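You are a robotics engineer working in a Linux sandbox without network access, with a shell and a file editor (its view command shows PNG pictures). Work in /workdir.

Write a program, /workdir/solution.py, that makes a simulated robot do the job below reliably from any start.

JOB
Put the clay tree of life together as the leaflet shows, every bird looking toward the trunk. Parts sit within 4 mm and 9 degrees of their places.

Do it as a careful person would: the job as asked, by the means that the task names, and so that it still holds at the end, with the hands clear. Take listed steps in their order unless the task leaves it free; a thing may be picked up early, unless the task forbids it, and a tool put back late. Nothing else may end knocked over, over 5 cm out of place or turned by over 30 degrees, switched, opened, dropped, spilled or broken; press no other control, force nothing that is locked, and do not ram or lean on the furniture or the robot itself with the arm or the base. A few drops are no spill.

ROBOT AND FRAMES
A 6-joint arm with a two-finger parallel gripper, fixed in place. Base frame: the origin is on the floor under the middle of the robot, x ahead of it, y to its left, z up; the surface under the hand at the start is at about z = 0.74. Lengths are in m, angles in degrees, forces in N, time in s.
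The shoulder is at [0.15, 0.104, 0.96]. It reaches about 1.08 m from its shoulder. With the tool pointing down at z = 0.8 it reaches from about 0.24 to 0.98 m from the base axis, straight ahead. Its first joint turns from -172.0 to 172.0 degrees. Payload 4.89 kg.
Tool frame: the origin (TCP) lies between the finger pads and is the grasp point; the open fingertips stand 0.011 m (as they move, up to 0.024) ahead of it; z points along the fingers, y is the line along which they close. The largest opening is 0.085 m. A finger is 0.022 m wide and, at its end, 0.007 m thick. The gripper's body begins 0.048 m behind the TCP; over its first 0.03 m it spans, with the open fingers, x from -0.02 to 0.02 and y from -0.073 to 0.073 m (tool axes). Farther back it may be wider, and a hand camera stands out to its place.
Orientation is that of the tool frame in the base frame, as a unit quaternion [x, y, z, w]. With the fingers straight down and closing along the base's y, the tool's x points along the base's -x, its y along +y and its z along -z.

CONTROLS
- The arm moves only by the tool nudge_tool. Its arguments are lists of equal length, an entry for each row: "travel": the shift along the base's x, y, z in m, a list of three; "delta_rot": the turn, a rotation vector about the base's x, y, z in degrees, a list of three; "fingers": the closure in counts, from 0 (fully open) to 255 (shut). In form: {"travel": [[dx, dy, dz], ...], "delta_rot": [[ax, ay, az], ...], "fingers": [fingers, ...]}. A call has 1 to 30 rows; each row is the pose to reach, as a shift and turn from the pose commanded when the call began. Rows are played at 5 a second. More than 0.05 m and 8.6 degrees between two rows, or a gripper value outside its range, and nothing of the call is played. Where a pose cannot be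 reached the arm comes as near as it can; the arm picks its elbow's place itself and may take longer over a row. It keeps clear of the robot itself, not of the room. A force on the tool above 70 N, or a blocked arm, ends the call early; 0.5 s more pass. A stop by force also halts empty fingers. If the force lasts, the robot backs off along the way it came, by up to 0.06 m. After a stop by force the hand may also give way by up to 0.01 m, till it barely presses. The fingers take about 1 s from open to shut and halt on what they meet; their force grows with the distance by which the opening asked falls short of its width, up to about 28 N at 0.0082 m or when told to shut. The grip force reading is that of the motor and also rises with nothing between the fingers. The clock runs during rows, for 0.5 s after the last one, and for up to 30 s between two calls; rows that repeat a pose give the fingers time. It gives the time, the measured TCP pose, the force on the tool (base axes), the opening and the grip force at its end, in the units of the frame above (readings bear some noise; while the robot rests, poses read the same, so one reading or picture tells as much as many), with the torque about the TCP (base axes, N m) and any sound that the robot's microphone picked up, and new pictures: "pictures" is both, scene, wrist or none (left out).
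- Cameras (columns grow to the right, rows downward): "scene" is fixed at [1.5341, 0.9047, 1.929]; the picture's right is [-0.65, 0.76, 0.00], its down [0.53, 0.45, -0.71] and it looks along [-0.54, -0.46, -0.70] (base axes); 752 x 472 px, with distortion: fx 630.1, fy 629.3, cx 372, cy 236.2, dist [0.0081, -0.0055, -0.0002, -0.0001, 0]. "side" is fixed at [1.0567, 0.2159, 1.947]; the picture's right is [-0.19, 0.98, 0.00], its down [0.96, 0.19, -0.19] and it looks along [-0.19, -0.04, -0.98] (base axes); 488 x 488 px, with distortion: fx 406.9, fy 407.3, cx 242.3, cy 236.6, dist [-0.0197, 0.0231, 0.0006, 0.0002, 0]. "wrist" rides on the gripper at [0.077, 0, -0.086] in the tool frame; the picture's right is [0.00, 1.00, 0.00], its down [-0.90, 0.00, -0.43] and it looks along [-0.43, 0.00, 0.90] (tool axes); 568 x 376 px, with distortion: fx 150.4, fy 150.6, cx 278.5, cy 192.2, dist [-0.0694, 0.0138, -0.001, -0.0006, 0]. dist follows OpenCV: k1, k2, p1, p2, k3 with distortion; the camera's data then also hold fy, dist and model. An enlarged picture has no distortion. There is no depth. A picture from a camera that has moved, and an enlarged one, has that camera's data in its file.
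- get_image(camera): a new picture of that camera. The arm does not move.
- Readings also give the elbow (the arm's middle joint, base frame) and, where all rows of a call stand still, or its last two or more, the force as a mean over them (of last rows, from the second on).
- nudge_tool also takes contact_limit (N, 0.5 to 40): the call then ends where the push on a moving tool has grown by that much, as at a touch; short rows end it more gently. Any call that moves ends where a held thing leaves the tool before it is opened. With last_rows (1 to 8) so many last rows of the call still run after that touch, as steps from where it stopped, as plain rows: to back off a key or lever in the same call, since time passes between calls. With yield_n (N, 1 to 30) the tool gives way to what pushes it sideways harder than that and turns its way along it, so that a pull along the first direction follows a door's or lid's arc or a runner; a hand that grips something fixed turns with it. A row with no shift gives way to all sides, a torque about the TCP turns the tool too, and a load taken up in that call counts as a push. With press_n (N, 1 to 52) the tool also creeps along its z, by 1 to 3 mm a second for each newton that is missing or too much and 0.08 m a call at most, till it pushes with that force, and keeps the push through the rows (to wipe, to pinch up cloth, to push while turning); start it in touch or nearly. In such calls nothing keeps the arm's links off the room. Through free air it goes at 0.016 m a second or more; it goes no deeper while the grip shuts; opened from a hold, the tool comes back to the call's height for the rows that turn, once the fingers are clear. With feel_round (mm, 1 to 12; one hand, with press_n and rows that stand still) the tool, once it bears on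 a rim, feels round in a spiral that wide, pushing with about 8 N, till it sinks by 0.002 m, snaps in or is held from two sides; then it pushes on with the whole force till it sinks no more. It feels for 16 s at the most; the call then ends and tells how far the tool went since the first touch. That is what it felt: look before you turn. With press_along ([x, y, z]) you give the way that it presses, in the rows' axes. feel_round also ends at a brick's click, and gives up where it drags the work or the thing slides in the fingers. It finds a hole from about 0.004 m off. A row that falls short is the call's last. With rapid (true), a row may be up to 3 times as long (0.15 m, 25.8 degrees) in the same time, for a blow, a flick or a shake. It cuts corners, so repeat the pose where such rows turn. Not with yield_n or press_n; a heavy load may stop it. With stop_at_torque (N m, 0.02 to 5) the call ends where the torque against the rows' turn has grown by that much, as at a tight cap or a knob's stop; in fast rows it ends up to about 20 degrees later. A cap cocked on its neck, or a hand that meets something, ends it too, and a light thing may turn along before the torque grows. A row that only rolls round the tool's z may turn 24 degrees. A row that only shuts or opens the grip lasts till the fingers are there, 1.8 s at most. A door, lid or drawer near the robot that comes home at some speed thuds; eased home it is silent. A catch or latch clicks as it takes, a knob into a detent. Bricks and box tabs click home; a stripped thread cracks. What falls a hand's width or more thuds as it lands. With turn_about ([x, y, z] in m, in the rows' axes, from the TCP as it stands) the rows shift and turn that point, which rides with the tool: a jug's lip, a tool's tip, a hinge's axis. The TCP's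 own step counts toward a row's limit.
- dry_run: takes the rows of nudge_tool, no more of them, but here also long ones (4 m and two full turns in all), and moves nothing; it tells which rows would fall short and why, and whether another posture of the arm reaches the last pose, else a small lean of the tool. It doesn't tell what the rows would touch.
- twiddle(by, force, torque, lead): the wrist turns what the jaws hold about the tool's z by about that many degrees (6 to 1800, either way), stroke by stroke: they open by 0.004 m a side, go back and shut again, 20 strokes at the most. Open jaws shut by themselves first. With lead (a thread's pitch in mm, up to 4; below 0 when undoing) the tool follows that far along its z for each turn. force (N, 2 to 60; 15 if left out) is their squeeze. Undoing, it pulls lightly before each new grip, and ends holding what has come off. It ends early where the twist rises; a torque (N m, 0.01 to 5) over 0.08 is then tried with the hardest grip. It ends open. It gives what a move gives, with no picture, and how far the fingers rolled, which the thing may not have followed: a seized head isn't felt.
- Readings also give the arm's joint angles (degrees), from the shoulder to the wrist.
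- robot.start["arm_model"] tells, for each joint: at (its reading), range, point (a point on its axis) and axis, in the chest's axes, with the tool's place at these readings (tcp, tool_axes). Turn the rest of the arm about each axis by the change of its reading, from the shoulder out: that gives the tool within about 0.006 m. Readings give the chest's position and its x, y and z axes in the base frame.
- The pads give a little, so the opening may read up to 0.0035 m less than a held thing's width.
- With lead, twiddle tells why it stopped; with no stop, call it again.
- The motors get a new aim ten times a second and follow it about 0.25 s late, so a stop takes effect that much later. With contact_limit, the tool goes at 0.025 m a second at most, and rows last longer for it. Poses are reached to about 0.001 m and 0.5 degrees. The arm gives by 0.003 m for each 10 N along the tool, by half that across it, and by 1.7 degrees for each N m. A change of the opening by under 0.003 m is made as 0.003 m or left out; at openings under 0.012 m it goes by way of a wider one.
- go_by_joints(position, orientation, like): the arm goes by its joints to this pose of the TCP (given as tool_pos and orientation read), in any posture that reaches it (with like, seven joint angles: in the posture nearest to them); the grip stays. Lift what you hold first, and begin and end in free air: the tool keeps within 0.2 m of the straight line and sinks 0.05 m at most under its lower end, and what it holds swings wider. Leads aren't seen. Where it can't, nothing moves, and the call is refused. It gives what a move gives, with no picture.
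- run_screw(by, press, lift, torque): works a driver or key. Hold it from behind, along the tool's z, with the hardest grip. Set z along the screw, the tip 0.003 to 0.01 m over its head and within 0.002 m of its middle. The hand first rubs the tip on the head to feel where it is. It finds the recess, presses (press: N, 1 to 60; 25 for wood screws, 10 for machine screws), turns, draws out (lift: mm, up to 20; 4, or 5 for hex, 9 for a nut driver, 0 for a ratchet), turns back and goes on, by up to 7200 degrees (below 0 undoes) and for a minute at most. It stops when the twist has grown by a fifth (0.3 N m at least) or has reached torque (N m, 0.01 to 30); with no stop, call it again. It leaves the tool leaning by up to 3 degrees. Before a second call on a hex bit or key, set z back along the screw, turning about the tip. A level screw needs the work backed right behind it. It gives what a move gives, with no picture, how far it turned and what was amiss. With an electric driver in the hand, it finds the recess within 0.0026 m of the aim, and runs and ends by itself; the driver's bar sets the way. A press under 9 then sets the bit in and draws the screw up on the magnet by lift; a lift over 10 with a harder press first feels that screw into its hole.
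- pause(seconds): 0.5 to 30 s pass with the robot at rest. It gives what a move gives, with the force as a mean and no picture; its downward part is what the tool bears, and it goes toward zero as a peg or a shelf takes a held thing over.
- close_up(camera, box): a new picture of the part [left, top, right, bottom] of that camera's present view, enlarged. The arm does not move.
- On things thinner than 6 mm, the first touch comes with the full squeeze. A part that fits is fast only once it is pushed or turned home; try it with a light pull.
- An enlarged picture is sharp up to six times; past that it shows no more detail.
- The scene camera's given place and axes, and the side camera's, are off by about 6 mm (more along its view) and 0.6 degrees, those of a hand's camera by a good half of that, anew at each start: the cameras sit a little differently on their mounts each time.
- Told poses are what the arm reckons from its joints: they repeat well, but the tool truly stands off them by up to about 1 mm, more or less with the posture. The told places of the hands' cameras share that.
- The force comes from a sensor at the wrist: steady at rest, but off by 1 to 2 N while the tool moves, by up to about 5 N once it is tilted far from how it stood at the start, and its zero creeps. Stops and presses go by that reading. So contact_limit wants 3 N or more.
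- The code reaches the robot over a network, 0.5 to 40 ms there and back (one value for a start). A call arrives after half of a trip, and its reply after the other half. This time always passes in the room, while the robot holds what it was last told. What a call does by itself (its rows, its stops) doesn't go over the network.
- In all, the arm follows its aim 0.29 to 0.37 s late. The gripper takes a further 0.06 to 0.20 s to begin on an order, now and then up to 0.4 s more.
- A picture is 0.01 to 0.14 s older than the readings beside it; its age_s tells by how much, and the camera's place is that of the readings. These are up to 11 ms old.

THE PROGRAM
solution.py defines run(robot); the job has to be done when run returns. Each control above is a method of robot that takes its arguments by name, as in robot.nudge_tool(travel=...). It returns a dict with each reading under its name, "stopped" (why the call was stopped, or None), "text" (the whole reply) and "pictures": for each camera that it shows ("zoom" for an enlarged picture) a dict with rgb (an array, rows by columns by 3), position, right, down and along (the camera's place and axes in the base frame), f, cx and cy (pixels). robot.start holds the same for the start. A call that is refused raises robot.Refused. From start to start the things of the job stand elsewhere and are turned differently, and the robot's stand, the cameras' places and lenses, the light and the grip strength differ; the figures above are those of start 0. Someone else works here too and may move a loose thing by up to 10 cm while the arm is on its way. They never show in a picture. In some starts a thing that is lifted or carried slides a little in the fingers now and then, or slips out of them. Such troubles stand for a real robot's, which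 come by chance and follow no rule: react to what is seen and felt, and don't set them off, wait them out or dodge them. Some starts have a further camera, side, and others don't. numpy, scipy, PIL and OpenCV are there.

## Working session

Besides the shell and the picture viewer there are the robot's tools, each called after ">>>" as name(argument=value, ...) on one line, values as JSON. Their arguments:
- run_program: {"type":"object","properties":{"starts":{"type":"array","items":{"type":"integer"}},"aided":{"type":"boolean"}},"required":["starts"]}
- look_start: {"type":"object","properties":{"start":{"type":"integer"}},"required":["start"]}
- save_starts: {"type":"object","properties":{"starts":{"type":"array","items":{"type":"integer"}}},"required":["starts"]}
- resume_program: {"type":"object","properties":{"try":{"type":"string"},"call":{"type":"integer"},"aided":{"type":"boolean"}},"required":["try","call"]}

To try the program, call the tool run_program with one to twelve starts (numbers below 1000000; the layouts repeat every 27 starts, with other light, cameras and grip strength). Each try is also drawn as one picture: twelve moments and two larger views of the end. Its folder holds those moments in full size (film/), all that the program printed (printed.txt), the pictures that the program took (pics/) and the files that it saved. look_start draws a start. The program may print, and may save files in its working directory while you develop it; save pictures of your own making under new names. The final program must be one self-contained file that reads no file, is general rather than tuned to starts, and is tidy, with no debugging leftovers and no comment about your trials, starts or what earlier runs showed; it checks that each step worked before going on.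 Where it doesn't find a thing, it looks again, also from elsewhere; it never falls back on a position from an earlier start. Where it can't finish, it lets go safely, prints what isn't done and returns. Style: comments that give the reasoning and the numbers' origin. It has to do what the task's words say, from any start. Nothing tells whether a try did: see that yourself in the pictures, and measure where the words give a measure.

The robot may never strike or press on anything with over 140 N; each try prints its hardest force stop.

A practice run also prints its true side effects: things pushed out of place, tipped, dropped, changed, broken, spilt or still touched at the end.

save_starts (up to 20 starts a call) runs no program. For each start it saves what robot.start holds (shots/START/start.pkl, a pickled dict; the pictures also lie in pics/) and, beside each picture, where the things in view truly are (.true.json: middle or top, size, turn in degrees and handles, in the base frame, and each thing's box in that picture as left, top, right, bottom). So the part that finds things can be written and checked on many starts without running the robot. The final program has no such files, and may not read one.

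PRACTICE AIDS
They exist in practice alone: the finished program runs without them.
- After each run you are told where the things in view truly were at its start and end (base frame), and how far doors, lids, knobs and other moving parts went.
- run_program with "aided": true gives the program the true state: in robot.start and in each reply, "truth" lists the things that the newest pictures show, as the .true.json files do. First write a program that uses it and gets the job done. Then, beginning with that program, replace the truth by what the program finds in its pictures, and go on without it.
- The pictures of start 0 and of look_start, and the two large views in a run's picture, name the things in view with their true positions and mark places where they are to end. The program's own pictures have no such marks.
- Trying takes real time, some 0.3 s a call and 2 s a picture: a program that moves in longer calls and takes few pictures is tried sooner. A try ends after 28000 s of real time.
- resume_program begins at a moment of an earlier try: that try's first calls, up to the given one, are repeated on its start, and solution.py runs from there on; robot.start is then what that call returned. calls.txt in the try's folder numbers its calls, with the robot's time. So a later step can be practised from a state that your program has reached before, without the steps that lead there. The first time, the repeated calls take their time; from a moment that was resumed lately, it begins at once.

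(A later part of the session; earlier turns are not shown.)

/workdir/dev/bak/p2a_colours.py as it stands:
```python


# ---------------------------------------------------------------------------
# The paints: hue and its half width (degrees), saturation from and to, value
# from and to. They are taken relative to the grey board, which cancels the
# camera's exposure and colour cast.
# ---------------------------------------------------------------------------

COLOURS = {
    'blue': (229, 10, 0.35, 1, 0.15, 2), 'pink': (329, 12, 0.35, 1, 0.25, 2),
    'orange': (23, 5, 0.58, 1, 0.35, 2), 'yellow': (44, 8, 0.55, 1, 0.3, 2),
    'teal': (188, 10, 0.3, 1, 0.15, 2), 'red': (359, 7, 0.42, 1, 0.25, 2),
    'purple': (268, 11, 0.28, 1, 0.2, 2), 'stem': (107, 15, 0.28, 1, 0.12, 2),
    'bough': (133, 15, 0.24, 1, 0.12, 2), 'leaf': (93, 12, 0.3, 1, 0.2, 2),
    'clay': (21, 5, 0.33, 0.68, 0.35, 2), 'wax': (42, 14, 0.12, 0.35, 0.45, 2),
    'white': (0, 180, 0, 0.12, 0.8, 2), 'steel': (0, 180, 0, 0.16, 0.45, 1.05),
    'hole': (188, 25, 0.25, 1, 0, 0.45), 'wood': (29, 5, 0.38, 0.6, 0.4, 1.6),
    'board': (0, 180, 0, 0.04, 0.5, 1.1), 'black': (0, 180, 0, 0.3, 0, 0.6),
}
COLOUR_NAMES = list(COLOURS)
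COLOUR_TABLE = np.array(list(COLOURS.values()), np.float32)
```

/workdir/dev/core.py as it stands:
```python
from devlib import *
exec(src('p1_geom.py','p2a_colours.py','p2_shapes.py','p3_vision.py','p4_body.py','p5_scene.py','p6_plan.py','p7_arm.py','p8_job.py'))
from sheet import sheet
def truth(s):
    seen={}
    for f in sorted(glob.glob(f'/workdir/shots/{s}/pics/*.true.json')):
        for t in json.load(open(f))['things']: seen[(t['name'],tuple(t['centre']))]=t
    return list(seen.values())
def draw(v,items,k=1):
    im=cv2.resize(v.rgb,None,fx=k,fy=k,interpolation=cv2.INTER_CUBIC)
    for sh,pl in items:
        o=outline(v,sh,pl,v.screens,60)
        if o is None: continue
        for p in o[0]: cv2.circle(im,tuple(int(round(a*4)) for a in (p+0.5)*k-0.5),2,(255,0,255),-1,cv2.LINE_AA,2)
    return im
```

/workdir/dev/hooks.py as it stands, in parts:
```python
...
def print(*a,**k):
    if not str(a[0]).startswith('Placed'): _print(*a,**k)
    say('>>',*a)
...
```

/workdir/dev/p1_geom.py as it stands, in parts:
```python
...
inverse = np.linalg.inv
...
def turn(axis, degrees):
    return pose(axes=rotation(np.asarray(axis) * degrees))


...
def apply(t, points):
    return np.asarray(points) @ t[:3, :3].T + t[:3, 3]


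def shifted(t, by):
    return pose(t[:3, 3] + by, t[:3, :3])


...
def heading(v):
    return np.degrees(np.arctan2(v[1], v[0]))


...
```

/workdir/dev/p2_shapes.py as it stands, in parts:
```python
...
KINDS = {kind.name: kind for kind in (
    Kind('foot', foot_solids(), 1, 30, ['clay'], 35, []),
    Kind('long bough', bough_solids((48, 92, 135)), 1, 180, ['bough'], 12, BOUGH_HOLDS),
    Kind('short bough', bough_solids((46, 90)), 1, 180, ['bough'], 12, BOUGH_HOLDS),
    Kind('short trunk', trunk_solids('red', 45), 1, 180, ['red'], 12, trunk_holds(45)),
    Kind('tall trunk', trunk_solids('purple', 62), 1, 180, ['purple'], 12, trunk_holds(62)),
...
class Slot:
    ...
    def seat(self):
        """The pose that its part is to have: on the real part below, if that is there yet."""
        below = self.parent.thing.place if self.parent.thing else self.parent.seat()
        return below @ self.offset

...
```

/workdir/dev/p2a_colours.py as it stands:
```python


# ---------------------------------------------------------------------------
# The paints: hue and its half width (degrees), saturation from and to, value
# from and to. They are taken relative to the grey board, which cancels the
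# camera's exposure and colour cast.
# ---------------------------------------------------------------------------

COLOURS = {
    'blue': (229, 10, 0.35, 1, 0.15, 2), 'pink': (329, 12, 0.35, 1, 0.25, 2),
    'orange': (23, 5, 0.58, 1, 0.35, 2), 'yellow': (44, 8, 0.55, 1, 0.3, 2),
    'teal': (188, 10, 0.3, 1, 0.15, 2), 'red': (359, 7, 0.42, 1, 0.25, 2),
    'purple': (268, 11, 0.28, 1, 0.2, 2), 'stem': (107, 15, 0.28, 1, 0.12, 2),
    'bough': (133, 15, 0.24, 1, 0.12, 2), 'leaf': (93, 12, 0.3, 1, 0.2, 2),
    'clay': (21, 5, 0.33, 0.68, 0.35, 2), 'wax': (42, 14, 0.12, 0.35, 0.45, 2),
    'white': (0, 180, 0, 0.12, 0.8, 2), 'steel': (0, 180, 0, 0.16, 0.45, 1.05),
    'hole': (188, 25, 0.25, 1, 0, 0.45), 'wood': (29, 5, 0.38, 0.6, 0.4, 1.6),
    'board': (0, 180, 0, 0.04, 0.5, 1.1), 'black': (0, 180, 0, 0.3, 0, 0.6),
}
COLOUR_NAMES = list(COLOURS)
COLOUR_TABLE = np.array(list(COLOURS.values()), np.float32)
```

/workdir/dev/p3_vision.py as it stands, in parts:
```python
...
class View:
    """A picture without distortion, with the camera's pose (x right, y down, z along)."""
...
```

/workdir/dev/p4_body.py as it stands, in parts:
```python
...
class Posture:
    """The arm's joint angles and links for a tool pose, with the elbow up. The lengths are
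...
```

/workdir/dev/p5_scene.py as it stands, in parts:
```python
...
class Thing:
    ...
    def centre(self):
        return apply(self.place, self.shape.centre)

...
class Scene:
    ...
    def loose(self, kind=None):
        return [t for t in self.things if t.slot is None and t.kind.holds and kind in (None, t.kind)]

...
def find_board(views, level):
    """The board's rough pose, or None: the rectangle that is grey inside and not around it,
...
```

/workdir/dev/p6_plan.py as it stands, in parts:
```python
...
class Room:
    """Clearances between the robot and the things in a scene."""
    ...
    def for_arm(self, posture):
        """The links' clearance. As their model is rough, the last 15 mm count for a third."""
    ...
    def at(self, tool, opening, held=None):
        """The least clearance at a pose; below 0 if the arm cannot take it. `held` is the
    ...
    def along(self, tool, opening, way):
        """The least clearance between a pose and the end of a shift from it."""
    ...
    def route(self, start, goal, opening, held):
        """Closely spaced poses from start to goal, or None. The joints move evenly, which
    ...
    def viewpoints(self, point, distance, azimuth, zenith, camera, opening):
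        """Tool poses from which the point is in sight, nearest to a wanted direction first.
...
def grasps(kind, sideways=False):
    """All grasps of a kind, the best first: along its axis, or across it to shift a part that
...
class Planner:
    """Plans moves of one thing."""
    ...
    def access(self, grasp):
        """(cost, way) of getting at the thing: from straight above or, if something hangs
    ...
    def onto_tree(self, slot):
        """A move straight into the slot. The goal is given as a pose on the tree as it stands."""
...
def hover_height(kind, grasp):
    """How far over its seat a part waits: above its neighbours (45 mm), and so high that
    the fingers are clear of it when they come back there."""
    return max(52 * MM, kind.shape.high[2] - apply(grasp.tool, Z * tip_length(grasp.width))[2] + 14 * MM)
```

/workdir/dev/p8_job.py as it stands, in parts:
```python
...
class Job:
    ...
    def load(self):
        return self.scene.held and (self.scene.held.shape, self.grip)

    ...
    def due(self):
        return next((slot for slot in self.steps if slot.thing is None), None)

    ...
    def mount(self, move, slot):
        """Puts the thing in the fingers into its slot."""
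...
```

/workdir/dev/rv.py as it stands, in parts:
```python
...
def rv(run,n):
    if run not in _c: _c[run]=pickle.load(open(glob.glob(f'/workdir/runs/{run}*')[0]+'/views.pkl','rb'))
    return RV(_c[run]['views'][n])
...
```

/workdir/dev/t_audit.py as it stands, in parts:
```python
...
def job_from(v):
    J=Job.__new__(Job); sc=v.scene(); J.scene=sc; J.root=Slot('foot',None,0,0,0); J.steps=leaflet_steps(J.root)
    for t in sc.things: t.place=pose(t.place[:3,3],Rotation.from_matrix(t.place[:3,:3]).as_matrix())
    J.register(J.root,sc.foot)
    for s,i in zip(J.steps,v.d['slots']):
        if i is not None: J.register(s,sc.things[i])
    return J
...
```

```bash
cd /workdir; ls shots | tr '\n' ' '; cd runs; grep -v "load v\|near v\|shut\|feel from\|is_on" 014_start11/log.txt | tail -22 | cut -c1-400; echo; tail -8 014_start12/log.txt | cut -c1-300; grep -n "TAKE" 014_start12/log.txt | head -5
```

```text
0 1 10 108 109 11 110 111 112 113 114 115 116 117 119 12 13 2 3 32 4 5 54 55 56 57 58 59 6 60 61 62 63 64 65 66 67 7 8 81 82 83 84 85 86 87 88 89 9 90 91 92 93 94 [ 630]    confirm v77 (-1.2,-0.1,0.1)(-0.1,-0.0,1.3) [1.22, 0.6] 
[ 647]    refit short bough v79 0.94/199 seat moved (-0.5,-1.2,-0.0)(0.0,-0.0,0.9) twist 0.9
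[ 661]    refit white bird v81 0.92/418 moved (-0.2,0.1,0.8)(-0.1,0.1,-0.4) off (-0.3,0.0,0.0)(-0.0,0.0,-0.1) twist -0.1
[ 661] >> Placed the white bird.
[ 661] TAKE sun at (0.500,0.677,0.790) tilt 0 cost 0.1 az 0 pitch 0 w 14 manner 0 way 90 to (0.535,0.434,0.961)
[ 668]    confirm v82 (0.6,0.8,-0.0)(-0.1,-0.1,-0.0) [1.39, 0.49] 
[ 685]    refit short bough v84 0.71/176 seat moved (-0.1,-0.1,-0.0)(0.0,-0.0,0.3) twist 0.3
[ 699]    refit sun v85 0.98/534 moved (-0.0,-0.1,0.0)(0.2,-0.0,0.3) off (0.3,0.1,-0.0)(-0.0,0.0,0.1) twist 0.3
[ 699] >> Placed the sun.
[ 699] TAKE candle at (0.590,0.555,0.786) tilt 0 cost 2.5 az 0 pitch 40 w 14 manner 0 way 90 to (0.632,0.341,0.878)
[ 727]    confirm v86 (2.9,-2.5,-0.2)(0.0,0.0,1.0) [0.73] 
[ 740] >> Looking again: there is no free way for the hand.
[ 756]    refit foot v91 0.74/1111 moved (0.4,-0.6,0.0)(0.0,0.0,0.7) off None twist 0.0
[ 769] AUDIT v93 [] pink flow 0.99/306 1.1mm 0.5d; pink flow 0.98/314 1.3mm 0.4d; blue bird 0.82/281 1.1mm 0.2d; blue bird 0.82/285 1.3mm 0.1d; cup 0.90/505 1.3mm 0.3d; cup 0.98/504 1.3mm 0.4d; orange fl 0.97/437 0.4mm 0.2d; orange fl 0.97/437 0.3mm 0.2d; white bir 0.87/380 0.6mm 0.2d; white bir 0.87/379 0.6mm 0.4d; sun 0.88/355 0.3mm 0.1d ['twist -0.2', 'twist -0.6']
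[ 769] survey v93  MISSING []
[ 794]    confirm v95 (-0.1,-0.4,-0.0)(-0.2,0.1,-2.8) [1.37] 
[ 794] TAKE candle at (0.347,0.641,0.786) tilt 0 cost 2.5 az 0 pitch 40 w 14 manner 0 way 90 to (0.632,0.341,0.878)
[ 794] >> Looking again: there is no free way for the hand.
[ 794]    refit foot v95 0.00/0 moved (-0.0,0.0,0.0)(-0.0,-0.0,-0.0) off None twist 0.0
[ 794] follow_tree v95 (0.5354,0.4346,0.7525) 136.7
[ 794] >> Stopped because the foot was not found again. Not placed: candle, candle.
[ 794] cpu 109.397191903

[ 609]    refit short bough v71 0.99/202 seat moved (-0.1,-0.2,0.0)(-0.0,-0.0,-0.0) twist -0.9
[ 618]    feel from (0.1,0.2,15.0) to (0.5,0.2,-0.1) F(-0.3,-0.5,0.8) 
[ 618]    is_on v72 True gap -1.1 0.92/169 0.17/220
[ 619]    feel from (-1.1,0.1,-0.1) to (-0.2,-0.5,0.0) F(-0.9,-0.6,0.0) 
[ 623]    refit white bird v73 0.98/458 moved (0.6,0.0,1.0)(-0.3,0.2,-0.1) off (0.1,0.2,0.0)(0.0,-0.0,0.1) twist 0.1
[ 623] >> Placed the white bird.
[ 623] >> Stopped because the white bird cannot be taken. Not placed: white bird, sun, candle, candle.
[ 628] cpu 50.599574162
4:[  63] TAKE orange flower at (0.834,0.633,0.774) tilt 0 cost 2.0 az 345 pitch -30 w 18 manner 2 way 90 to (0.736,-0.054,0.752)
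11:[ 107] TAKE short trunk at (0.917,0.328,0.783) tilt 0 cost 0.4 az 0 pitch -10 w 34 manner 0 way 90 to (0.737,0.266,0.794)
20:[ 144] TAKE long bough at (0.654,0.012,0.776) tilt 0 cost 0.1 az 0 pitch 0 w 12 manner 0 way 90 to (0.737,0.266,0.839)
29:[ 185] TAKE pink flower at (0.711,0.019,0.775) tilt 0 cost 0.1 az 0 pitch 0 w 18 manner 0 way 90 to (0.736,0.217,0.863)
38:[ 219] TAKE pink flower at (0.790,-0.108,0.775) tilt 0 cost 0.1 az 180 pitch 0 w 18 manner 0 way 90 to (0.737,0.314,0.863)
```

```bash
cd /workdir/dev; export OMP_NUM_THREADS=1 OPENBLAS_NUM_THREADS=1; cat > t_board.py <<'E'
from core import *
ref=pickle.load(open('boards.pkl','rb')) if 0 else None
D={**pickle.load(open('sa.pkl','rb')),**pickle.load(open('sb.pkl','rb'))}
import os
for s in sorted(map(int,os.listdir('/workdir/shots'))):
    S=pickle.load(open(f'/workdir/shots/{s}/start.pkl','rb'))
    c=[t['centre'] for t in truth(s) if t['name']=='short candle']; lb=[t for t in truth(s) if t['name']=='long bough']
    out=[]
    for names in (('scene',),('scene','side')):
        vs=[View(S['pictures'][n]) for n in names if n in S['pictures']]
        b=find_board(vs,0.752)
        out.append('None' if b is None else f'{np.linalg.norm(apply(b,(0,-0.085,0))[:2]-np.mean(c,0)[:2])*1000:4.0f}mm ({b[0,3]:.2f},{b[1,3]:.2f}) {heading(b[:3,0]):.0f}')
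    print(s,*out,sep='  |  ')
E
time python t_board.py
```

```text
0  |    20mm (0.78,0.26) 90  |    16mm (0.78,0.26) 90
1  |    14mm (0.68,0.11) 88  |     6mm (0.67,0.13) 88
2  |    18mm (0.68,0.29) 90  |     9mm (0.67,0.28) 90
3  |    18mm (0.67,0.19) 88  |     7mm (0.67,0.22) 88
4  |    17mm (0.66,0.24) 90  |    13mm (0.66,0.24) 90
5  |     4mm (0.73,0.24) 90  |     3mm (0.73,0.24) 90
6  |     1mm (0.67,0.30) 92  |     1mm (0.67,0.30) 92
7  |     9mm (0.68,0.12) 88  |     4mm (0.68,0.13) 88
8  |    14mm (0.78,0.17) 90  |    14mm (0.78,0.17) 90
9  |     9mm (0.67,0.24) 92  |     9mm (0.67,0.24) 92
10  |    27mm (0.73,0.15) 90  |     4mm (0.72,0.13) 90
11  |    18mm (0.57,0.48) 136  |    12mm (0.57,0.47) 136
12  |    10mm (0.78,0.26) 90  |    10mm (0.78,0.26) 90
13  |  1475mm (-0.58,-0.42) 32  |     3mm (0.67,0.22) 90
32  |    23mm (0.71,0.23) 92  |  1207mm (0.12,1.14) 180
54  |    21mm (0.75,0.26) 88  |    12mm (0.76,0.28) 90
55  |    11mm (0.67,0.13) 88  |     9mm (0.68,0.13) 88
56  |    29mm (0.65,0.25) 90  |     5mm (0.67,0.27) 90
57  |    11mm (0.69,0.21) 87  |     7mm (0.68,0.21) 87
58  |     8mm (0.66,0.22) 92  |     9mm (0.67,0.23) 92
59  |    10mm (0.72,0.24) 90  |     9mm (0.73,0.25) 90
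60  |    12mm (0.67,0.29) 92  |     7mm (0.68,0.30) 92
61  |     8mm (0.67,0.13) 90  |     8mm (0.67,0.13) 90
62  |    16mm (0.80,0.19) 92  |    11mm (0.79,0.19) 92
63  |    13mm (0.68,0.23) 92  |     5mm (0.68,0.24) 92
64  |    13mm (0.73,0.12) 92  |    10mm (0.73,0.13) 90
65  |    17mm (0.55,0.47) 136  |     4mm (0.56,0.46) 136
66  |    19mm (0.79,0.28) 90  |    10mm (0.78,0.28) 90
67  |    15mm (0.66,0.23) 90  |     7mm (0.67,0.23) 90
81  |    25mm (0.79,0.28) 90  |    17mm (0.78,0.28) 92
82  |     8mm (0.68,0.12) 88  |    12mm (0.68,0.13) 90
83  |     1mm (0.67,0.28) 90  |     9mm (0.66,0.28) 90
84  |    16mm (0.66,0.22) 90  |    15mm (0.67,0.22) 88
85  |     6mm (0.67,0.22) 90  |     1mm (0.67,0.23) 90
86  |     4mm (0.73,0.24) 90  |     3mm (0.73,0.24) 90
87  |    20mm (0.69,0.30) 92  |    19mm (0.69,0.31) 92
88  |     6mm (0.68,0.13) 90  |     6mm (0.68,0.13) 90
89  |    40mm (0.77,0.14) 90  |    11mm (0.77,0.19) 90
90  |     7mm (0.67,0.24) 92  |    12mm (0.67,0.25) 92
91  |    11mm (0.73,0.12) 90  |     6mm (0.72,0.12) 90
92  |     6mm (0.57,0.46) 136  |    11mm (0.57,0.47) 136
93  |     3mm (0.78,0.26) 90  |     3mm (0.78,0.27) 90
94  |    18mm (0.65,0.22) 90  |     3mm (0.67,0.22) 90
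108  |    38mm (0.78,0.31) 90  |    33mm (0.78,0.30) 90
109  |     5mm (0.68,0.13) 88  |  None
110  |     1mm (0.67,0.28) 90  |     6mm (0.66,0.28) 90
111  |     3mm (0.67,0.21) 88  |     7mm (0.68,0.21) 87
112  |    13mm (0.66,0.24) 90  |    14mm (0.66,0.24) 92
113  |    14mm (0.75,0.23) 92  |     9mm (0.74,0.23) 92
114  |    16mm (0.66,0.32) 92  |     6mm (0.67,0.31) 92
115  |    15mm (0.69,0.13) 88  |     9mm (0.68,0.13) 88
116  |     9mm (0.79,0.18) 92  |     3mm (0.78,0.18) 92
117  |    13mm (0.67,0.25) 90  |    12mm (0.67,0.25) 92
119  |     8mm (0.56,0.46) 136  |     4mm (0.56,0.46) 136
real	0m22.037s
user	0m23.831s
sys	0m3.929s
```

```bash
cd /workdir/dev; python rv.py 4 014_start11:86,87,94,95 014_start12:66,70,73r,2; grep "TAKE\|confirm\|survey\|inspect" ../runs/014_start12/log.txt | tail -8 | cut -c1-250;  head -4 ../runs/014_start12/log.txt | cut -c1-300
```

```text
[ 469] TAKE short bough at (0.645,0.576,0.776) tilt 0 cost 0.1 az 0 pitch 0 w 12 manner 0 way 90 to (0.736,0.266,0.931)
[ 473]    confirm v57 (-0.3,-0.2,0.1)(-0.0,-0.0,-0.0) [1.18] 
[ 504] TAKE orange flower at (0.737,-0.055,0.775) tilt 0 cost 0.1 az 0 pitch 0 w 18 manner 0 way 90 to (0.735,0.219,0.955)
[ 509]    confirm v61 (-0.2,-0.0,-0.1)(-0.1,0.0,-0.0) [1.33, 0.5] 
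[ 539] TAKE orange flower at (0.798,0.540,0.775) tilt 0 cost 2.9 az 180 pitch 30 w 18 manner 0 way 90 to (0.737,0.311,0.955)
[ 544]    confirm v65 (0.2,0.4,0.1)(0.0,0.0,0.1) [1.35, 0.53] 
[ 582] TAKE white bird at (0.631,0.251,0.772) tilt 0 cost 0.4 az 0 pitch 0 w 18 manner 0 way 90 to (0.734,0.176,0.955)
[ 586]    confirm v69 (0.0,0.8,-0.1)(-0.0,0.0,0.6) [1.29, 0.52] 
[  37] calib v8 True corr (-0.6,-0.2,1.0)(0.1,-0.0,0.3) foot (0.7369,0.2659,0.7522) 89.6 ['0.96/600', '1.00/600', '0.98/600', '1.00/600', '0.97/599']
[  37] survey v8 sun(0.727,0.769,0.752)103? MISSING []
[  63] inspect v10 sun (-0.1,-0.3,0.4)(-0.8,0.1,-0.4) tilt 102 
[  63] TAKE orange flower at (0.834,0.633,0.774) tilt 0 cost 2.0 az 345 pitch -30 w 18 manner 2 way 90 to (0.736,-0.054,0.752)
```

View /tmp/m.png

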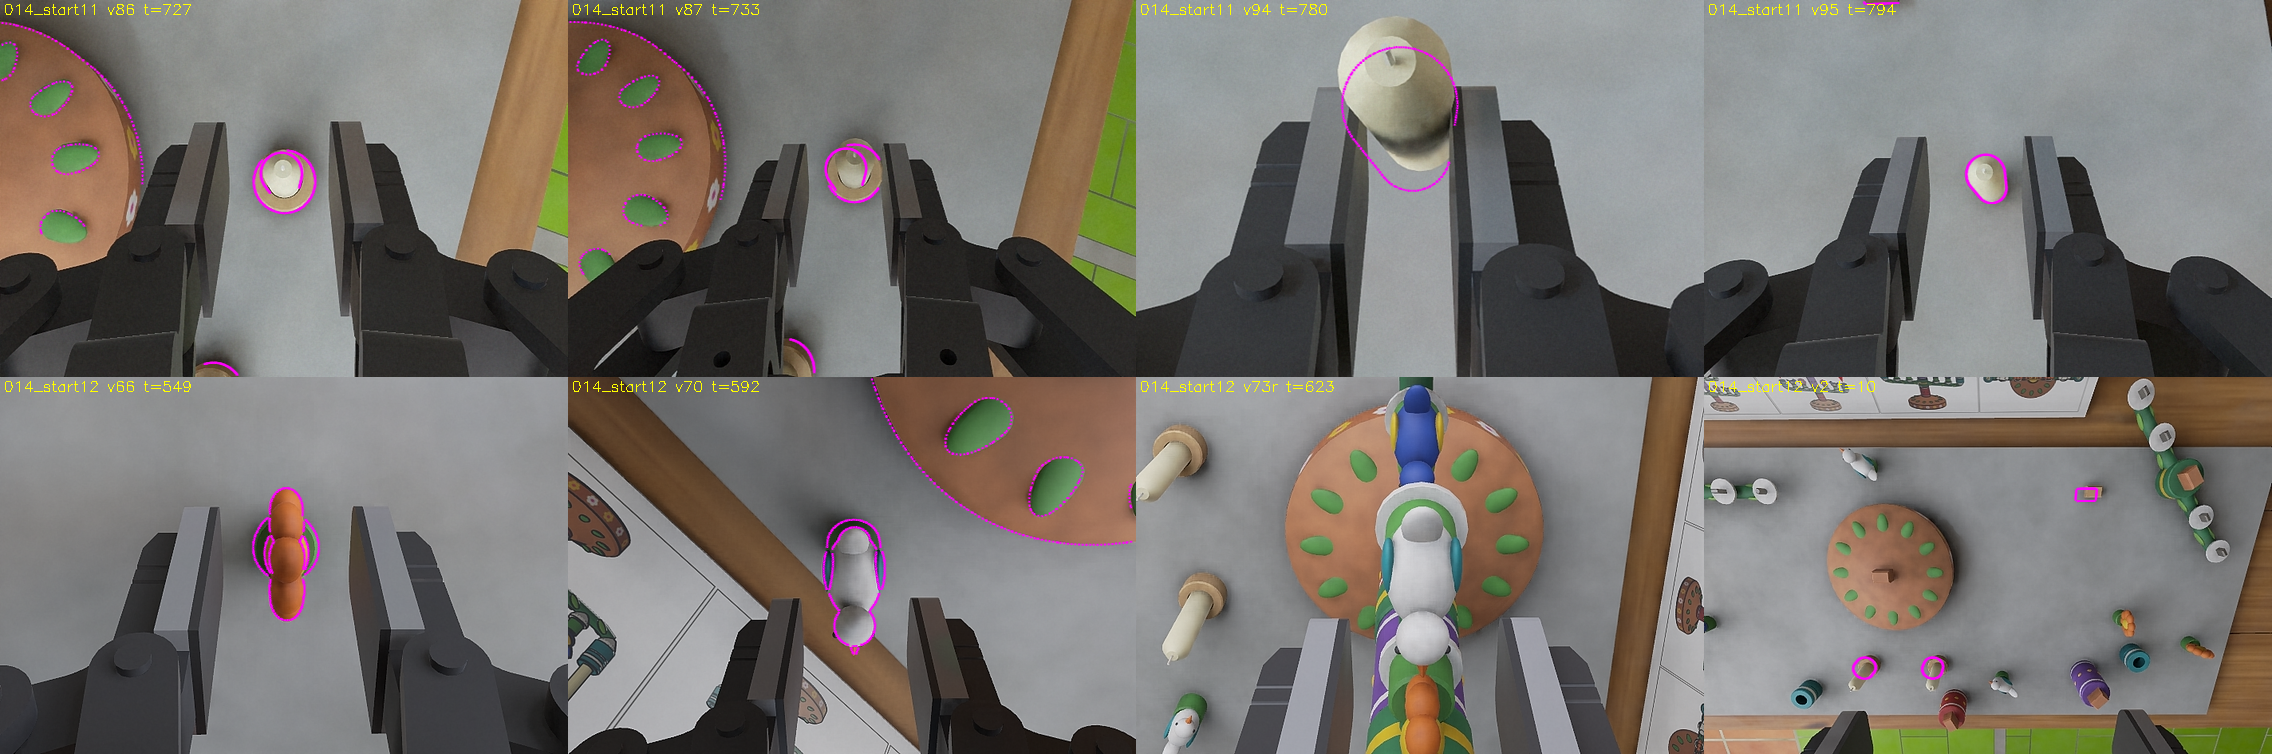

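```bash
cd /workdir/dev; export OMP_NUM_THREADS=1 OPENBLAS_NUM_THREADS=1; cat > t_x.py <<'E'
from t_audit import *
S=pickle.load(open('/workdir/shots/11/start.pkl','rb')); print(S['arm_model']['range'])
def sh(s):
    S=pickle.load(open(f'/workdir/shots/{s}/start.pkl','rb')); return np.add(S['chest position'],S['arm_model']['point'][0])
print([np.round(sh(s),3) for s in (0,11,12,66,93,54,81)])
v=rv('014_start12',73); J=job_from(v); sc=J.scene; SH=sh(12)
t=sc.loose(KINDS['white bird'])[0]; print(t.centre,heading(t.place[:3,0]))
P=Planner(sc,SH,t)
for g in grasps(t.kind):
    if g.cost<1.5:
        tool=t.place@g.tool; p=Posture(tool,SH)
        print(g.azimuth,g.pitch,round(g.width*1000),round(g.cost,1),np.round(p.angles),p.valid,g.opening and round(P.with_it.at(tool,g.opening)*1000,1),g.opening and round(P.with_it.at(shifted(tool,Z*0.09),g.opening)*1000,1),round(P.with_it.for_arm(p)*1000,1)) if g.azimuth in(0,180,90,270) and abs(g.pitch)<35 and g.width<0.02 else 0
print([(g.azimuth,g.pitch,round(g.cost,1)) for g in grasps(t.kind) if P.access(g)[1] is not None][:10])
E
python t_x.py
```

```text
[[-170.0, 170.0], [-95.0, 112.0], [0.0, 0.0], [2.0, 164.0], [-66.0, 273.0], [-170.0, 170.0], [-175.0, 175.0]]
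[array([0.06, 0.  , 0.96]), array([ 0.06, -0.  ,  0.96]), array([0.06, 0.  , 0.96]), array([0.06, 0.  , 0.96]), array([ 0.06, -0.  ,  0.96]), array([0.06, 0.  , 0.96]), array([0.06, 0.  , 0.96])]
[0.88165209 0.39360868 0.77220281] -122.32730886960563
0 0 18 0.0 [ 17.  76.  21.   0.  -0. 139.] True -1.7 -1000 -1.7
180 0 18 0.0 [ 17.  76.  21.   0.  -0. -41.] True -1.7 -1000 -1.7
90 0 18 0.0 [17. 76. 21.  0. -0. 49.] True None None -2.8
270 0 18 0.0 [  17.   76.   21.    0.   -0. -131.] True None None -2.8
0 -10 18 0.3 [ 19.  85.   0.  -8.  -6. 142.] False -1000 -1000 -19.6
0 10 18 0.3 [ 15.  67.  41.   7.   7. 138.] True -12.0 22.0 -12.0
180 -10 18 0.3 [ 15.  67.  41.   7.   7. -42.] True -12.0 22.0 -12.0
180 10 18 0.3 [ 19.  85.   0.  -8.  -6. -38.] False -1000 -1000 -19.6
90 -10 18 0.3 [19. 70. 35.  6. -8. 51.] True None None -3.8
90 10 18 0.3 [15. 85.  0. -7.  7. 47.] False None None -19.5
270 -10 18 0.3 [  15.   85.    0.   -7.    7. -133.] False None None -19.5
270 10 18 0.3 [  19.   70.   35.    6.   -8. -129.] True None None -3.8
0 -20 18 0.7 [ 21.  85.   0. -16. -12. 145.] False -1000 -1000 -19.3
0 20 18 0.7 [ 13.  63.  54.  15.  14. 137.] True -14.6 18.5 -14.6
180 -20 18 0.7 [ 13.  63.  54.  15.  14. -43.] True -14.6 18.5 -14.6
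180 20 18 0.7 [ 21.  85.   0. -16. -12. -35.] False -1000 -1000 -19.3
90 -20 18 0.7 [ 22.  67.  43.  12. -16.  52.] True None None -12.4
90 20 18 0.7 [ 13.  85.   0. -14.  14.  44.] False None None -19.7
270 -20 18 0.7 [  13.   85.    0.  -14.   14. -136.] False None None -19.7
270 20 18 0.7 [  22.   67.   43.   12.  -16. -128.] True None None -12.4
0 -30 18 1.0 [ 22.  86.   0. -25. -17. 148.] False -1000 -1000 -19.7
0 30 18 1.0 [ 11.  61.  62.  22.  21. 137.] True -14.6 -0.4 -14.6
180 -30 18 1.0 [ 11.  61.  62.  22.  21. -43.] True -14.6 -0.4 -14.6
180 30 18 1.0 [ 22.  86.   0. -25. -17. -32.] False -1000 -1000 -19.7
90 -30 18 1.0 [ 24.  67.  49.  18. -25.  52.] True None None -14.6
90 30 18 1.0 [ 11.  86.   0. -23.  20.  40.] False None None -18.7
270 -30 18 1.0 [  11.   86.    0.  -23.   20. -140.] False None None -18.7
270 30 18 1.0 [  24.   67.   49.   18.  -25. -128.] True None None -14.6
0 -20 18 1.1 [ 21.  85.   0. -16. -12. 145.] False -1000 -1000 -19.4
0 20 18 1.1 [ 13.  62.  54.  15.  14. 137.] True -14.4 19.5 -14.4
180 -20 18 1.1 [ 13.  62.  54.  15.  14. -43.] True -14.4 19.5 -14.4
180 20 18 1.1 [ 21.  85.   0. -16. -12. -35.] False -1000 -1000 -19.4
90 -20 18 1.1 [ 22.  67.  43.  12. -16.  52.] True None None -12.4
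90 20 18 1.1 [ 13.  85.   0. -14.  14.  44.] False None None -19.5
270 -20 18 1.1 [  13.   85.    0.  -14.   14. -136.] False None None -19.5
270 20 18 1.1 [  22.   67.   43.   12.  -16. -128.] True None None -12.4
0 -20 18 1.3 [ 20.  85.   0. -16. -12. 144.] False -1000 -1000 -19.6
0 -20 18 1.3 [ 21.  85.   0. -16. -12. 145.] False -1000 -1000 -19.2
0 20 18 1.3 [ 13.  62.  55.  15.  14. 137.] True -13.9 19.4 -13.9
0 20 18 1.3 [ 13.  63.  53.  15.  14. 137.] True -14.6 19.6 -14.6
180 -20 18 1.3 [ 13.  63.  53.  15.  14. -43.] True -14.6 19.6 -14.6
180 -20 18 1.3 [ 13.  62.  55.  15.  14. -43.] True -13.9 19.4 -13.9
180 20 18 1.3 [ 21.  85.   0. -16. -12. -35.] False -1000 -1000 -19.2
180 20 18 1.3 [ 20.  85.   0. -16. -12. -36.] False -1000 -1000 -19.6
90 -20 18 1.3 [ 22.  68.  43.  12. -16.  52.] True None None -11.8
90 -20 18 1.3 [ 22.  67.  44.  12. -16.  53.] True None None -13.1
90 20 18 1.3 [ 13.  85.   0. -14.  14.  43.] False None None -19.7
90 20 18 1.3 [ 13.  85.   0. -14.  14.  44.] False None None -19.3
270 -20 18 1.3 [  13.   85.    0.  -14.   14. -136.] False None None -19.3
270 -20 18 1.3 [  13.   85.    0.  -14.   14. -137.] False None None -19.7
270 20 18 1.3 [  22.   67.   44.   12.  -16. -127.] True None None -13.1
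270 20 18 1.3 [  22.   68.   43.   12.  -16. -128.] True None None -11.8
0 -30 18 1.4 [ 22.  86.   0. -25. -17. 148.] False -1000 -1000 -19.8
0 30 18 1.4 [ 11.  61.  62.  22.  21. 137.] True -14.6 -0.1 -14.6
180 -30 18 1.4 [ 11.  61.  62.  22.  21. -43.] True -14.6 -0.1 -14.6
180 30 18 1.4 [ 22.  86.   0. -25. -17. -32.] False -1000 -1000 -19.8
90 -30 18 1.4 [ 24.  67.  49.  18. -25.  52.] True None None -14.5
90 30 18 1.4 [ 11.  86.   0. -23.  20.  40.] False None None -18.6
270 -30 18 1.4 [  11.   86.    0.  -23.   20. -140.] False None None -18.6
270 30 18 1.4 [  24.   67.   49.   18.  -25. -128.] True None None -14.5
[]
```

```bash
cd /workdir/dev; export OMP_NUM_THREADS=1 OPENBLAS_NUM_THREADS=1; cat > t_x.py <<'E'
from t_audit import *
SH=np.array([0.06,0,0.96])
v=rv('014_start11',86); J=job_from(v); sc=J.scene; slot=J.due()
t=min(sc.loose(KINDS['candle']),key=lambda t:np.linalg.norm(t.centre[:2]-(0.59,0.555)))
m=Planner(sc,SH,t).onto_tree(slot); g=m.grasp; print(m.cost,g.azimuth,g.pitch)
R=Room(sc,SH,t); load=(t.shape,inverse(g.tool))
a=shifted(t.place@g.tool,m.way); h=hover_height(t.kind,g); b=shifted(m.goal@g.tool,Z*h)
for x in (a,b): print(np.round(Posture(x,SH).angles),round(R.at(x,0.014,load)*1000,1),round(R.at(x,0.014)*1000,1))
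for up,down in itertools.product((0,0.05,0.13),repeat=2):
    s,e=shifted(a,Z*up),shifted(b,Z*down); print(up,down,[round(R.at(x,0.014,load)*1000,1) for x in (s,e)],R.route(s,e,0.014,load) is not None)
for p in (-10,0,-20):
  for back in (0,180):
    g=[g for g in grasps(t.kind) if g.pitch==p and g.azimuth==0][0]; tool=slot.seat()@turn(Z,back)@g.tool
    print(p,back,np.round(Posture(tool,SH).angles),round(R.along(tool,g.opening,Z*h)*1000,1))
v=rv('014_start11',95); J=job_from(v); sc=J.scene; R=Room(sc,SH); print(np.round(Posture(v.hand,SH).angles),[round(R.at(shifted(v.hand,Z*u),0.085)*1000,1) for u in (0,.05,.13)])
E
python t_x.py
```

```text
2.548268940473436 0 40
[ 26.  57.  44. -28.  30.  43.] 22.0 22.0
[ 25.  56.  30. -38. -14. -18.] 9.6 9.6
0 0 [22.0, np.float64(9.6)] False
0 0.05 [22.0, -1000] False
0 0.13 [22.0, -1000] False
0.05 0 [22.0, np.float64(9.6)] False
0.05 0.05 [22.0, -1000] False
0.05 0.13 [22.0, -1000] False
0.13 0 [22.0, np.float64(9.6)] False
0.13 0.05 [22.0, -1000] False
0.13 0.13 [22.0, -1000] False
-10 0 [ 17.  23.  95.   9.   5. -30.] 0.0
-10 180 [ 21.  32.  76.  -9.  -4. 154.] 0.0
0 0 [ 19.  27.  86.   0.  -0. -28.] 0.0
0 180 [ 19.  27.  86.   0.  -0. 152.] 0.0
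-20 0 [ 15.  20. 104.  17.  11. -31.] 0.0
-20 180 [ 22.  38.  65. -18.  -8. 156.] 0.0
[ 53.  69.  17. -41.   4.   8.] [-1000, -1000, -1000]
```

```bash
cd /workdir/runs; grep -v "load v\|near v\|shut\|is_on\|refit [bcolpwst]\|AUDIT" 014_start10/log.txt | sed -n '1,3p;/pink flower at (0.53/,+14p' | cut -c1-260 | head -40; echo ...; grep "candle" 014_start10/log.txt | cut -c1-260 | head -20
```

```text
[  36] calib v8 True corr (-0.8,0.6,0.1)(-0.1,-0.2,0.4) foot (0.6789,0.1243,0.7522) 89.5 ['0.96/598', '1.00/600', '0.99/599', '1.00/600', '0.96/599']
[  36] survey v8 short trunk(0.815,0.250,0.783)0?; tall trunk(0.751,0.003,0.792)0?; pink flower(0.539,-0.108,0.763)0?; candle(0.802,0.167,0.787)11?; orange flower(0.622,0.490,0.775)0?; white bird(0.883,0.190,0.773)0? MISSING []
[  79] inspect v10 short trunk (1.6,1.1,0.4)(-0.1,-0.0,-2.5) tilt 0 
[ 242] TAKE pink flower at (0.539,-0.108,0.763) tilt 0 cost 2.1 az 0 pitch 20 w 18 manner 0 way 102 to (0.680,0.173,0.863)
[ 247]    confirm v33 (-0.2,-0.4,0.1)(-0.1,-0.1,0.3) [1.27, 0.3] 
[ 256]    feel from (0.3,-0.2,46.5) to (-0.9,-0.3,2.8) F(-0.8,-0.2,-0.3) stopped in row 13: the force on the tool changed by as much 
[ 260] >> Looking again: the hand met something on its way to the pink flower.
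[ 271]    refit foot v38 0.79/1503 moved (-0.7,-0.5,0.0)(0.0,0.0,0.5) off None twist 0.0
[ 283] survey v40 pink flower(0.539,-0.108,0.762)0?; candle(0.670,0.199,0.759)93?; orange flower(0.622,0.490,0.775)0? MISSING []
[ 303] inspect v42 pink flower (0.7,0.2,0.7)(-0.2,-0.1,179.1) tilt 0 
[ 312] inspect v44 candle (0.0,0.0,0.0)(-0.0,-0.0,-0.0) tilt 93 what looked like the candle is not
[ 312] >> Looking again: what looked like the candle is not.
[ 326]    refit foot v48 0.71/1537 moved (0.3,0.3,-0.0)(0.0,0.0,0.2) off None twist 0.0
[ 338] survey v50 orange flower(0.622,0.490,0.775)0?; candle(0.804,0.077,0.786)0? MISSING []
[ 356] inspect v52 orange flower (-0.2,1.9,0.3)(0.1,-0.0,2.0) tilt 0 
[ 368] inspect v54 candle (1.5,2.1,-0.1)(0.1,0.1,-56.2) tilt 0 
[ 368] TAKE pink flower at (0.538,-0.108,0.763) tilt 0 cost 1.9 az 0 pitch 10 w 18 manner 0 way 102 to (0.680,0.173,0.863)
[ 372]    confirm v55 (0.1,0.1,-0.1)(-0.1,-0.1,0.3) [1.22, 0.36] 
...
[  36] survey v8 short trunk(0.815,0.250,0.783)0?; tall trunk(0.751,0.003,0.792)0?; pink flower(0.539,-0.108,0.763)0?; candle(0.802,0.167,0.787)11?; orange flower(0.622,0.490,0.775)0?; white bird(0.883,0.190,0.773)0? MISSING []
[ 109] inspect v16 candle (0.4,-7.7,-0.4)(5.3,-15.5,-168.8) tilt 0 
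[ 283] survey v40 pink flower(0.539,-0.108,0.762)0?; candle(0.670,0.199,0.759)93?; orange flower(0.622,0.490,0.775)0? MISSING []
[ 312] inspect v44 candle (0.0,0.0,0.0)(-0.0,-0.0,-0.0) tilt 93 what looked like the candle is not
[ 312] >> Looking again: what looked like the candle is not.
[ 338] survey v50 orange flower(0.622,0.490,0.775)0?; candle(0.804,0.077,0.786)0? MISSING []
[ 368] inspect v54 candle (1.5,2.1,-0.1)(0.1,0.1,-56.2) tilt 0 
[ 839] TAKE candle at (0.803,0.079,0.786) tilt 0 cost 0.5 az 75 pitch -10 w 14 manner 0 way 90 to (0.678,-0.011,0.878)
[ 848]    confirm v111 (0.0,-0.0,0.0)(0.0,-0.0,0.0) [0.61] the candle is no longer where it was
[ 848] >> Looking again: the candle is no longer where it was.
[ 872] TAKE candle at (0.805,0.077,0.785) tilt 0 cost 0.5 az 30 pitch -10 w 14 manner 0 way 90 to (0.679,-0.012,0.878)
[ 882]    confirm v118 (0.0,-0.0,0.0)(-0.0,-0.0,-0.0) [0.54] the candle is no longer where it was
[ 882] >> Looking again: the candle is no longer where it was.
[ 906] survey v124 candle(0.803,0.077,0.785)0? MISSING []
[ 927] inspect v126 candle (-0.5,2.7,-0.4)(0.1,0.1,72.3) tilt 0 
[ 927] TAKE candle at (0.804,0.080,0.785) tilt 0 cost 0.5 az 30 pitch -10 w 14 manner 0 way 90 to (0.679,-0.011,0.878)
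[ 932]    confirm v127 (0.0,0.0,0.0)(0.0,-0.0,-0.0) [0.56] the candle is no longer where it was
[ 932] >> Looking again: the candle is no longer where it was.
[ 956] TAKE candle at (0.805,0.077,0.785) tilt 0 cost 0.5 az 30 pitch -10 w 14 manner 0 way 90 to (0.679,-0.012,0.878)
[ 966]    confirm v134 (0.0,0.0,-0.0)(0.0,0.0,-0.0) [0.56] the candle is no longer where it was
```

```bash
cd /workdir/dev; python rv.py 4 014_start10:1,2,33,34,111,111r,127r,126; tail -5 ../runs/014_start10/log.txt | cut -c1-200;  tail -4 ../runs/014_start10/calls.txt
```

```text
Refused: row 1 steps farther than a row can; nothing moved

[1098] cpu 151.899708016
477 1091.9 s nudge_tool
478 1095.6 s nudge_tool
479 1095.6 s close_up
480 1097.7 s nudge_tool
```

View /tmp/m.png

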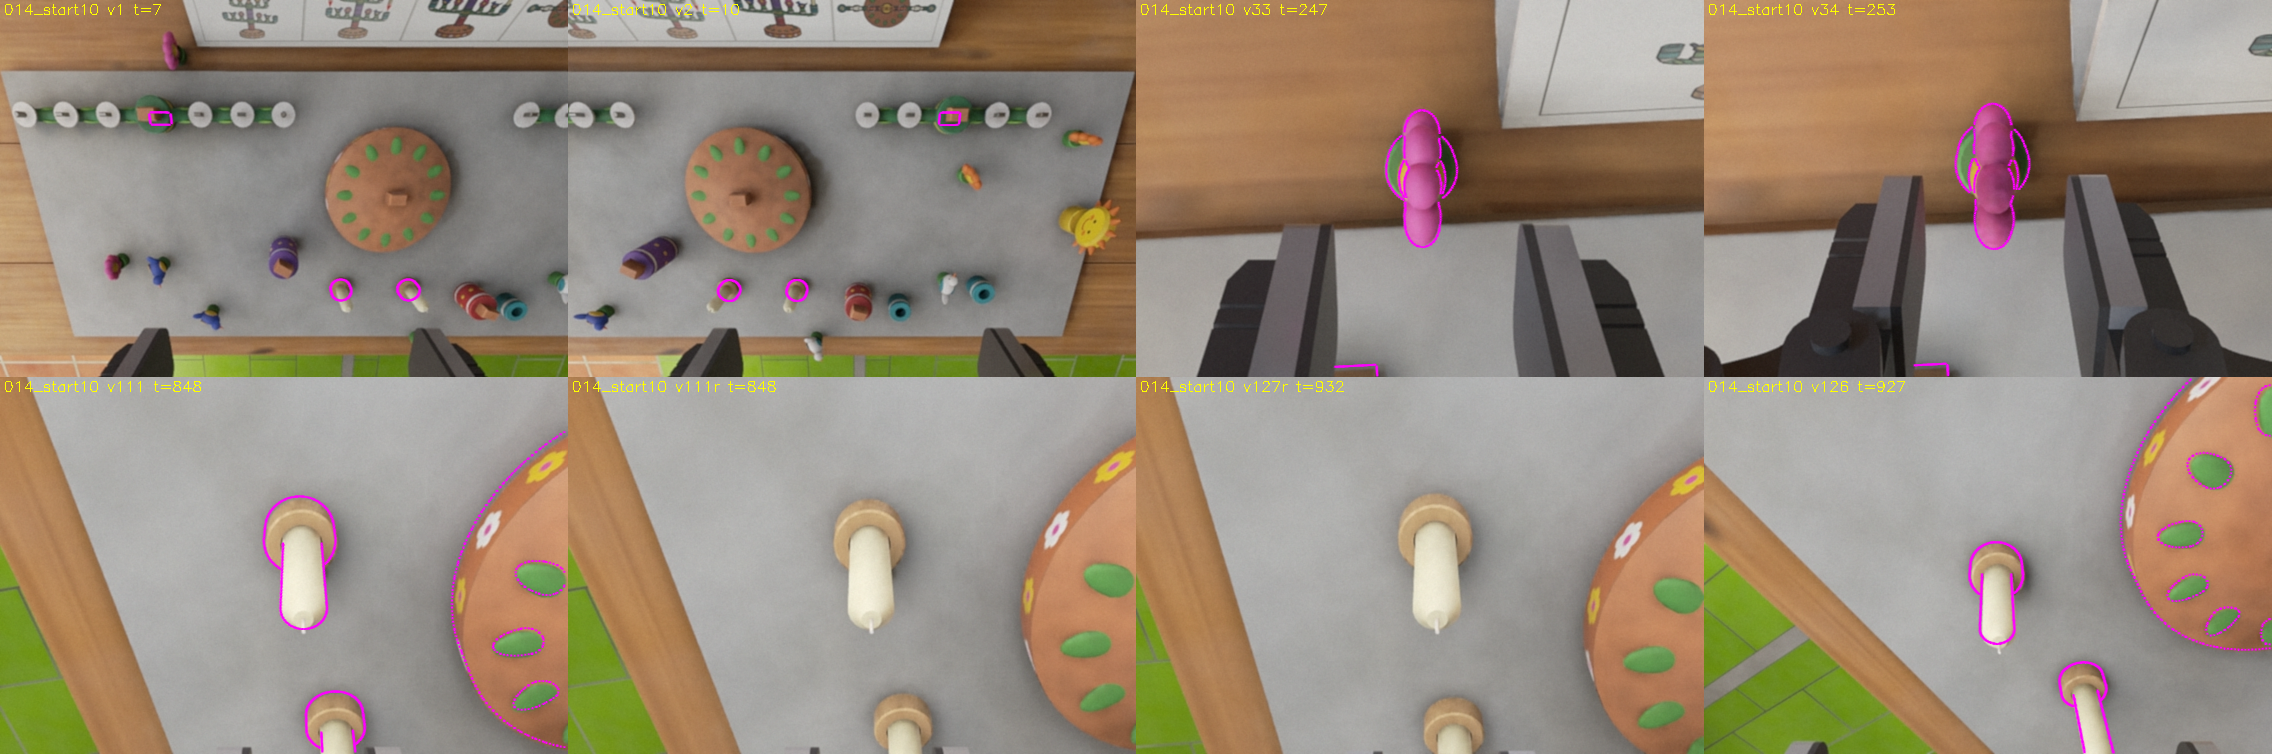

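```bash
cd /workdir/dev; export OMP_NUM_THREADS=1 OPENBLAS_NUM_THREADS=1; cat > t_x.py <<'E'
from t_audit import *
SH=np.array([0.06,0,0.96])
N=len(pickle.load(open('/workdir/runs/014_start10/views.pkl','rb'))['views'])
v=rv('014_start10',N-1); J=job_from(v); sc=J.scene
t=min(sc.loose(KINDS['candle']),key=lambda t:np.linalg.norm(t.centre[:2]-(0.8,0.077)))
R=Room(sc,SH); mount=inverse(v.hand)@v.told
print(N,np.round(Posture(v.hand,SH).angles),np.round(v.hand[:3,3],3),t.centre)
for tool in itertools.islice(R.viewpoints(t.centre,0.22,heading(SH-t.centre)+50,32,mount[:3,3],0.085),2):
    print('goal',np.round(Posture(tool,SH).angles),np.round(tool[:3,3],3))
    for up,down in itertools.product((0,0.05,0.13),repeat=2):
        s,e=shifted(v.hand,Z*up),shifted(tool,Z*down)
        if min(R.at(s,0.085),R.at(e,0.085))<0: continue
        p=R.route(s,e,0.085,None)
        if p:
            print(up,down); [print(np.round(Posture(q,SH).angles),np.round(q[:3,3],3)) for q in p[::12]]; break
    break
E
python t_x.py; grep -n "Traceback" -B6 ../runs/014_start10/log.txt | cut -c1-200
```

```text
162 [ 40.   1. 128.  14. -17.  50.] [0.372 0.35  0.939] [0.80386445 0.16907242 0.78554643]
goal [ -2.  37.  78.   5.  11. -64.] [0.796 0.155 0.908]
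0 0.05
[ 40.   1. 128.  14. -17.  50.] [0.372 0.35  0.939]
[ 39. -10. 126.  14. -16.  46.] [0.35  0.323 1.002]
[ 36. -18. 122.  13. -14.  38.] [0.337 0.295 1.061]
[ 31. -23. 116.  12. -11.  25.] [0.333 0.27  1.115]
[ 26. -24. 109.  11.  -7.  10.] [0.343 0.251 1.163]
[ 19. -21. 101.  10.  -3.  -7.] [0.375 0.239 1.199]
[ 13. -14.  93.   8.   1. -24.] [0.436 0.229 1.218]
[  7.  -4.  86.   7.   5. -40.] [0.525 0.215 1.209]
[  2.   8.  80.   6.   8. -52.] [0.63  0.192 1.163]
[ -1.  21.  76.   5.  10. -61.] [0.728 0.168 1.076]
[ -2.  34.  75.   5.  11. -64.] [0.796 0.155 0.958]
199-[1034]    confirm v148 (-0.0,-0.0,0.0)(-0.0,0.0,-0.0) [0.49] the candle is no longer where it was
200-[1034] >> Looking again: the candle is no longer where it was.
201-[1047]    refit foot v152 0.64/1128 moved (0.1,0.2,0.0)(0.0,-0.0,0.1) off None twist 0.0
202-[1058] AUDIT v154 [] pink flow 0.98/327 0.5mm 0.5d; pink flow 0.95/302 0.2mm 0.0d; blue bird 0.79/321 0.3mm 0.7d; blue bird 0.83/274 0.4mm 0.3d; cup 0.95/460 1.1mm 1.9d; orange fl 0.91/441 0.6mm 1
203-[1085] survey v160 candle(0.471,0.330,0.745)91? MISSING []
204-[1098] inspect v161 candle (-0.0,0.0,-0.0)(0.0,-0.0,-0.0) tilt 91 row 1 steps farther than a row can; nothing moved
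205:[1098] >> Traceback (most recent call last):
```

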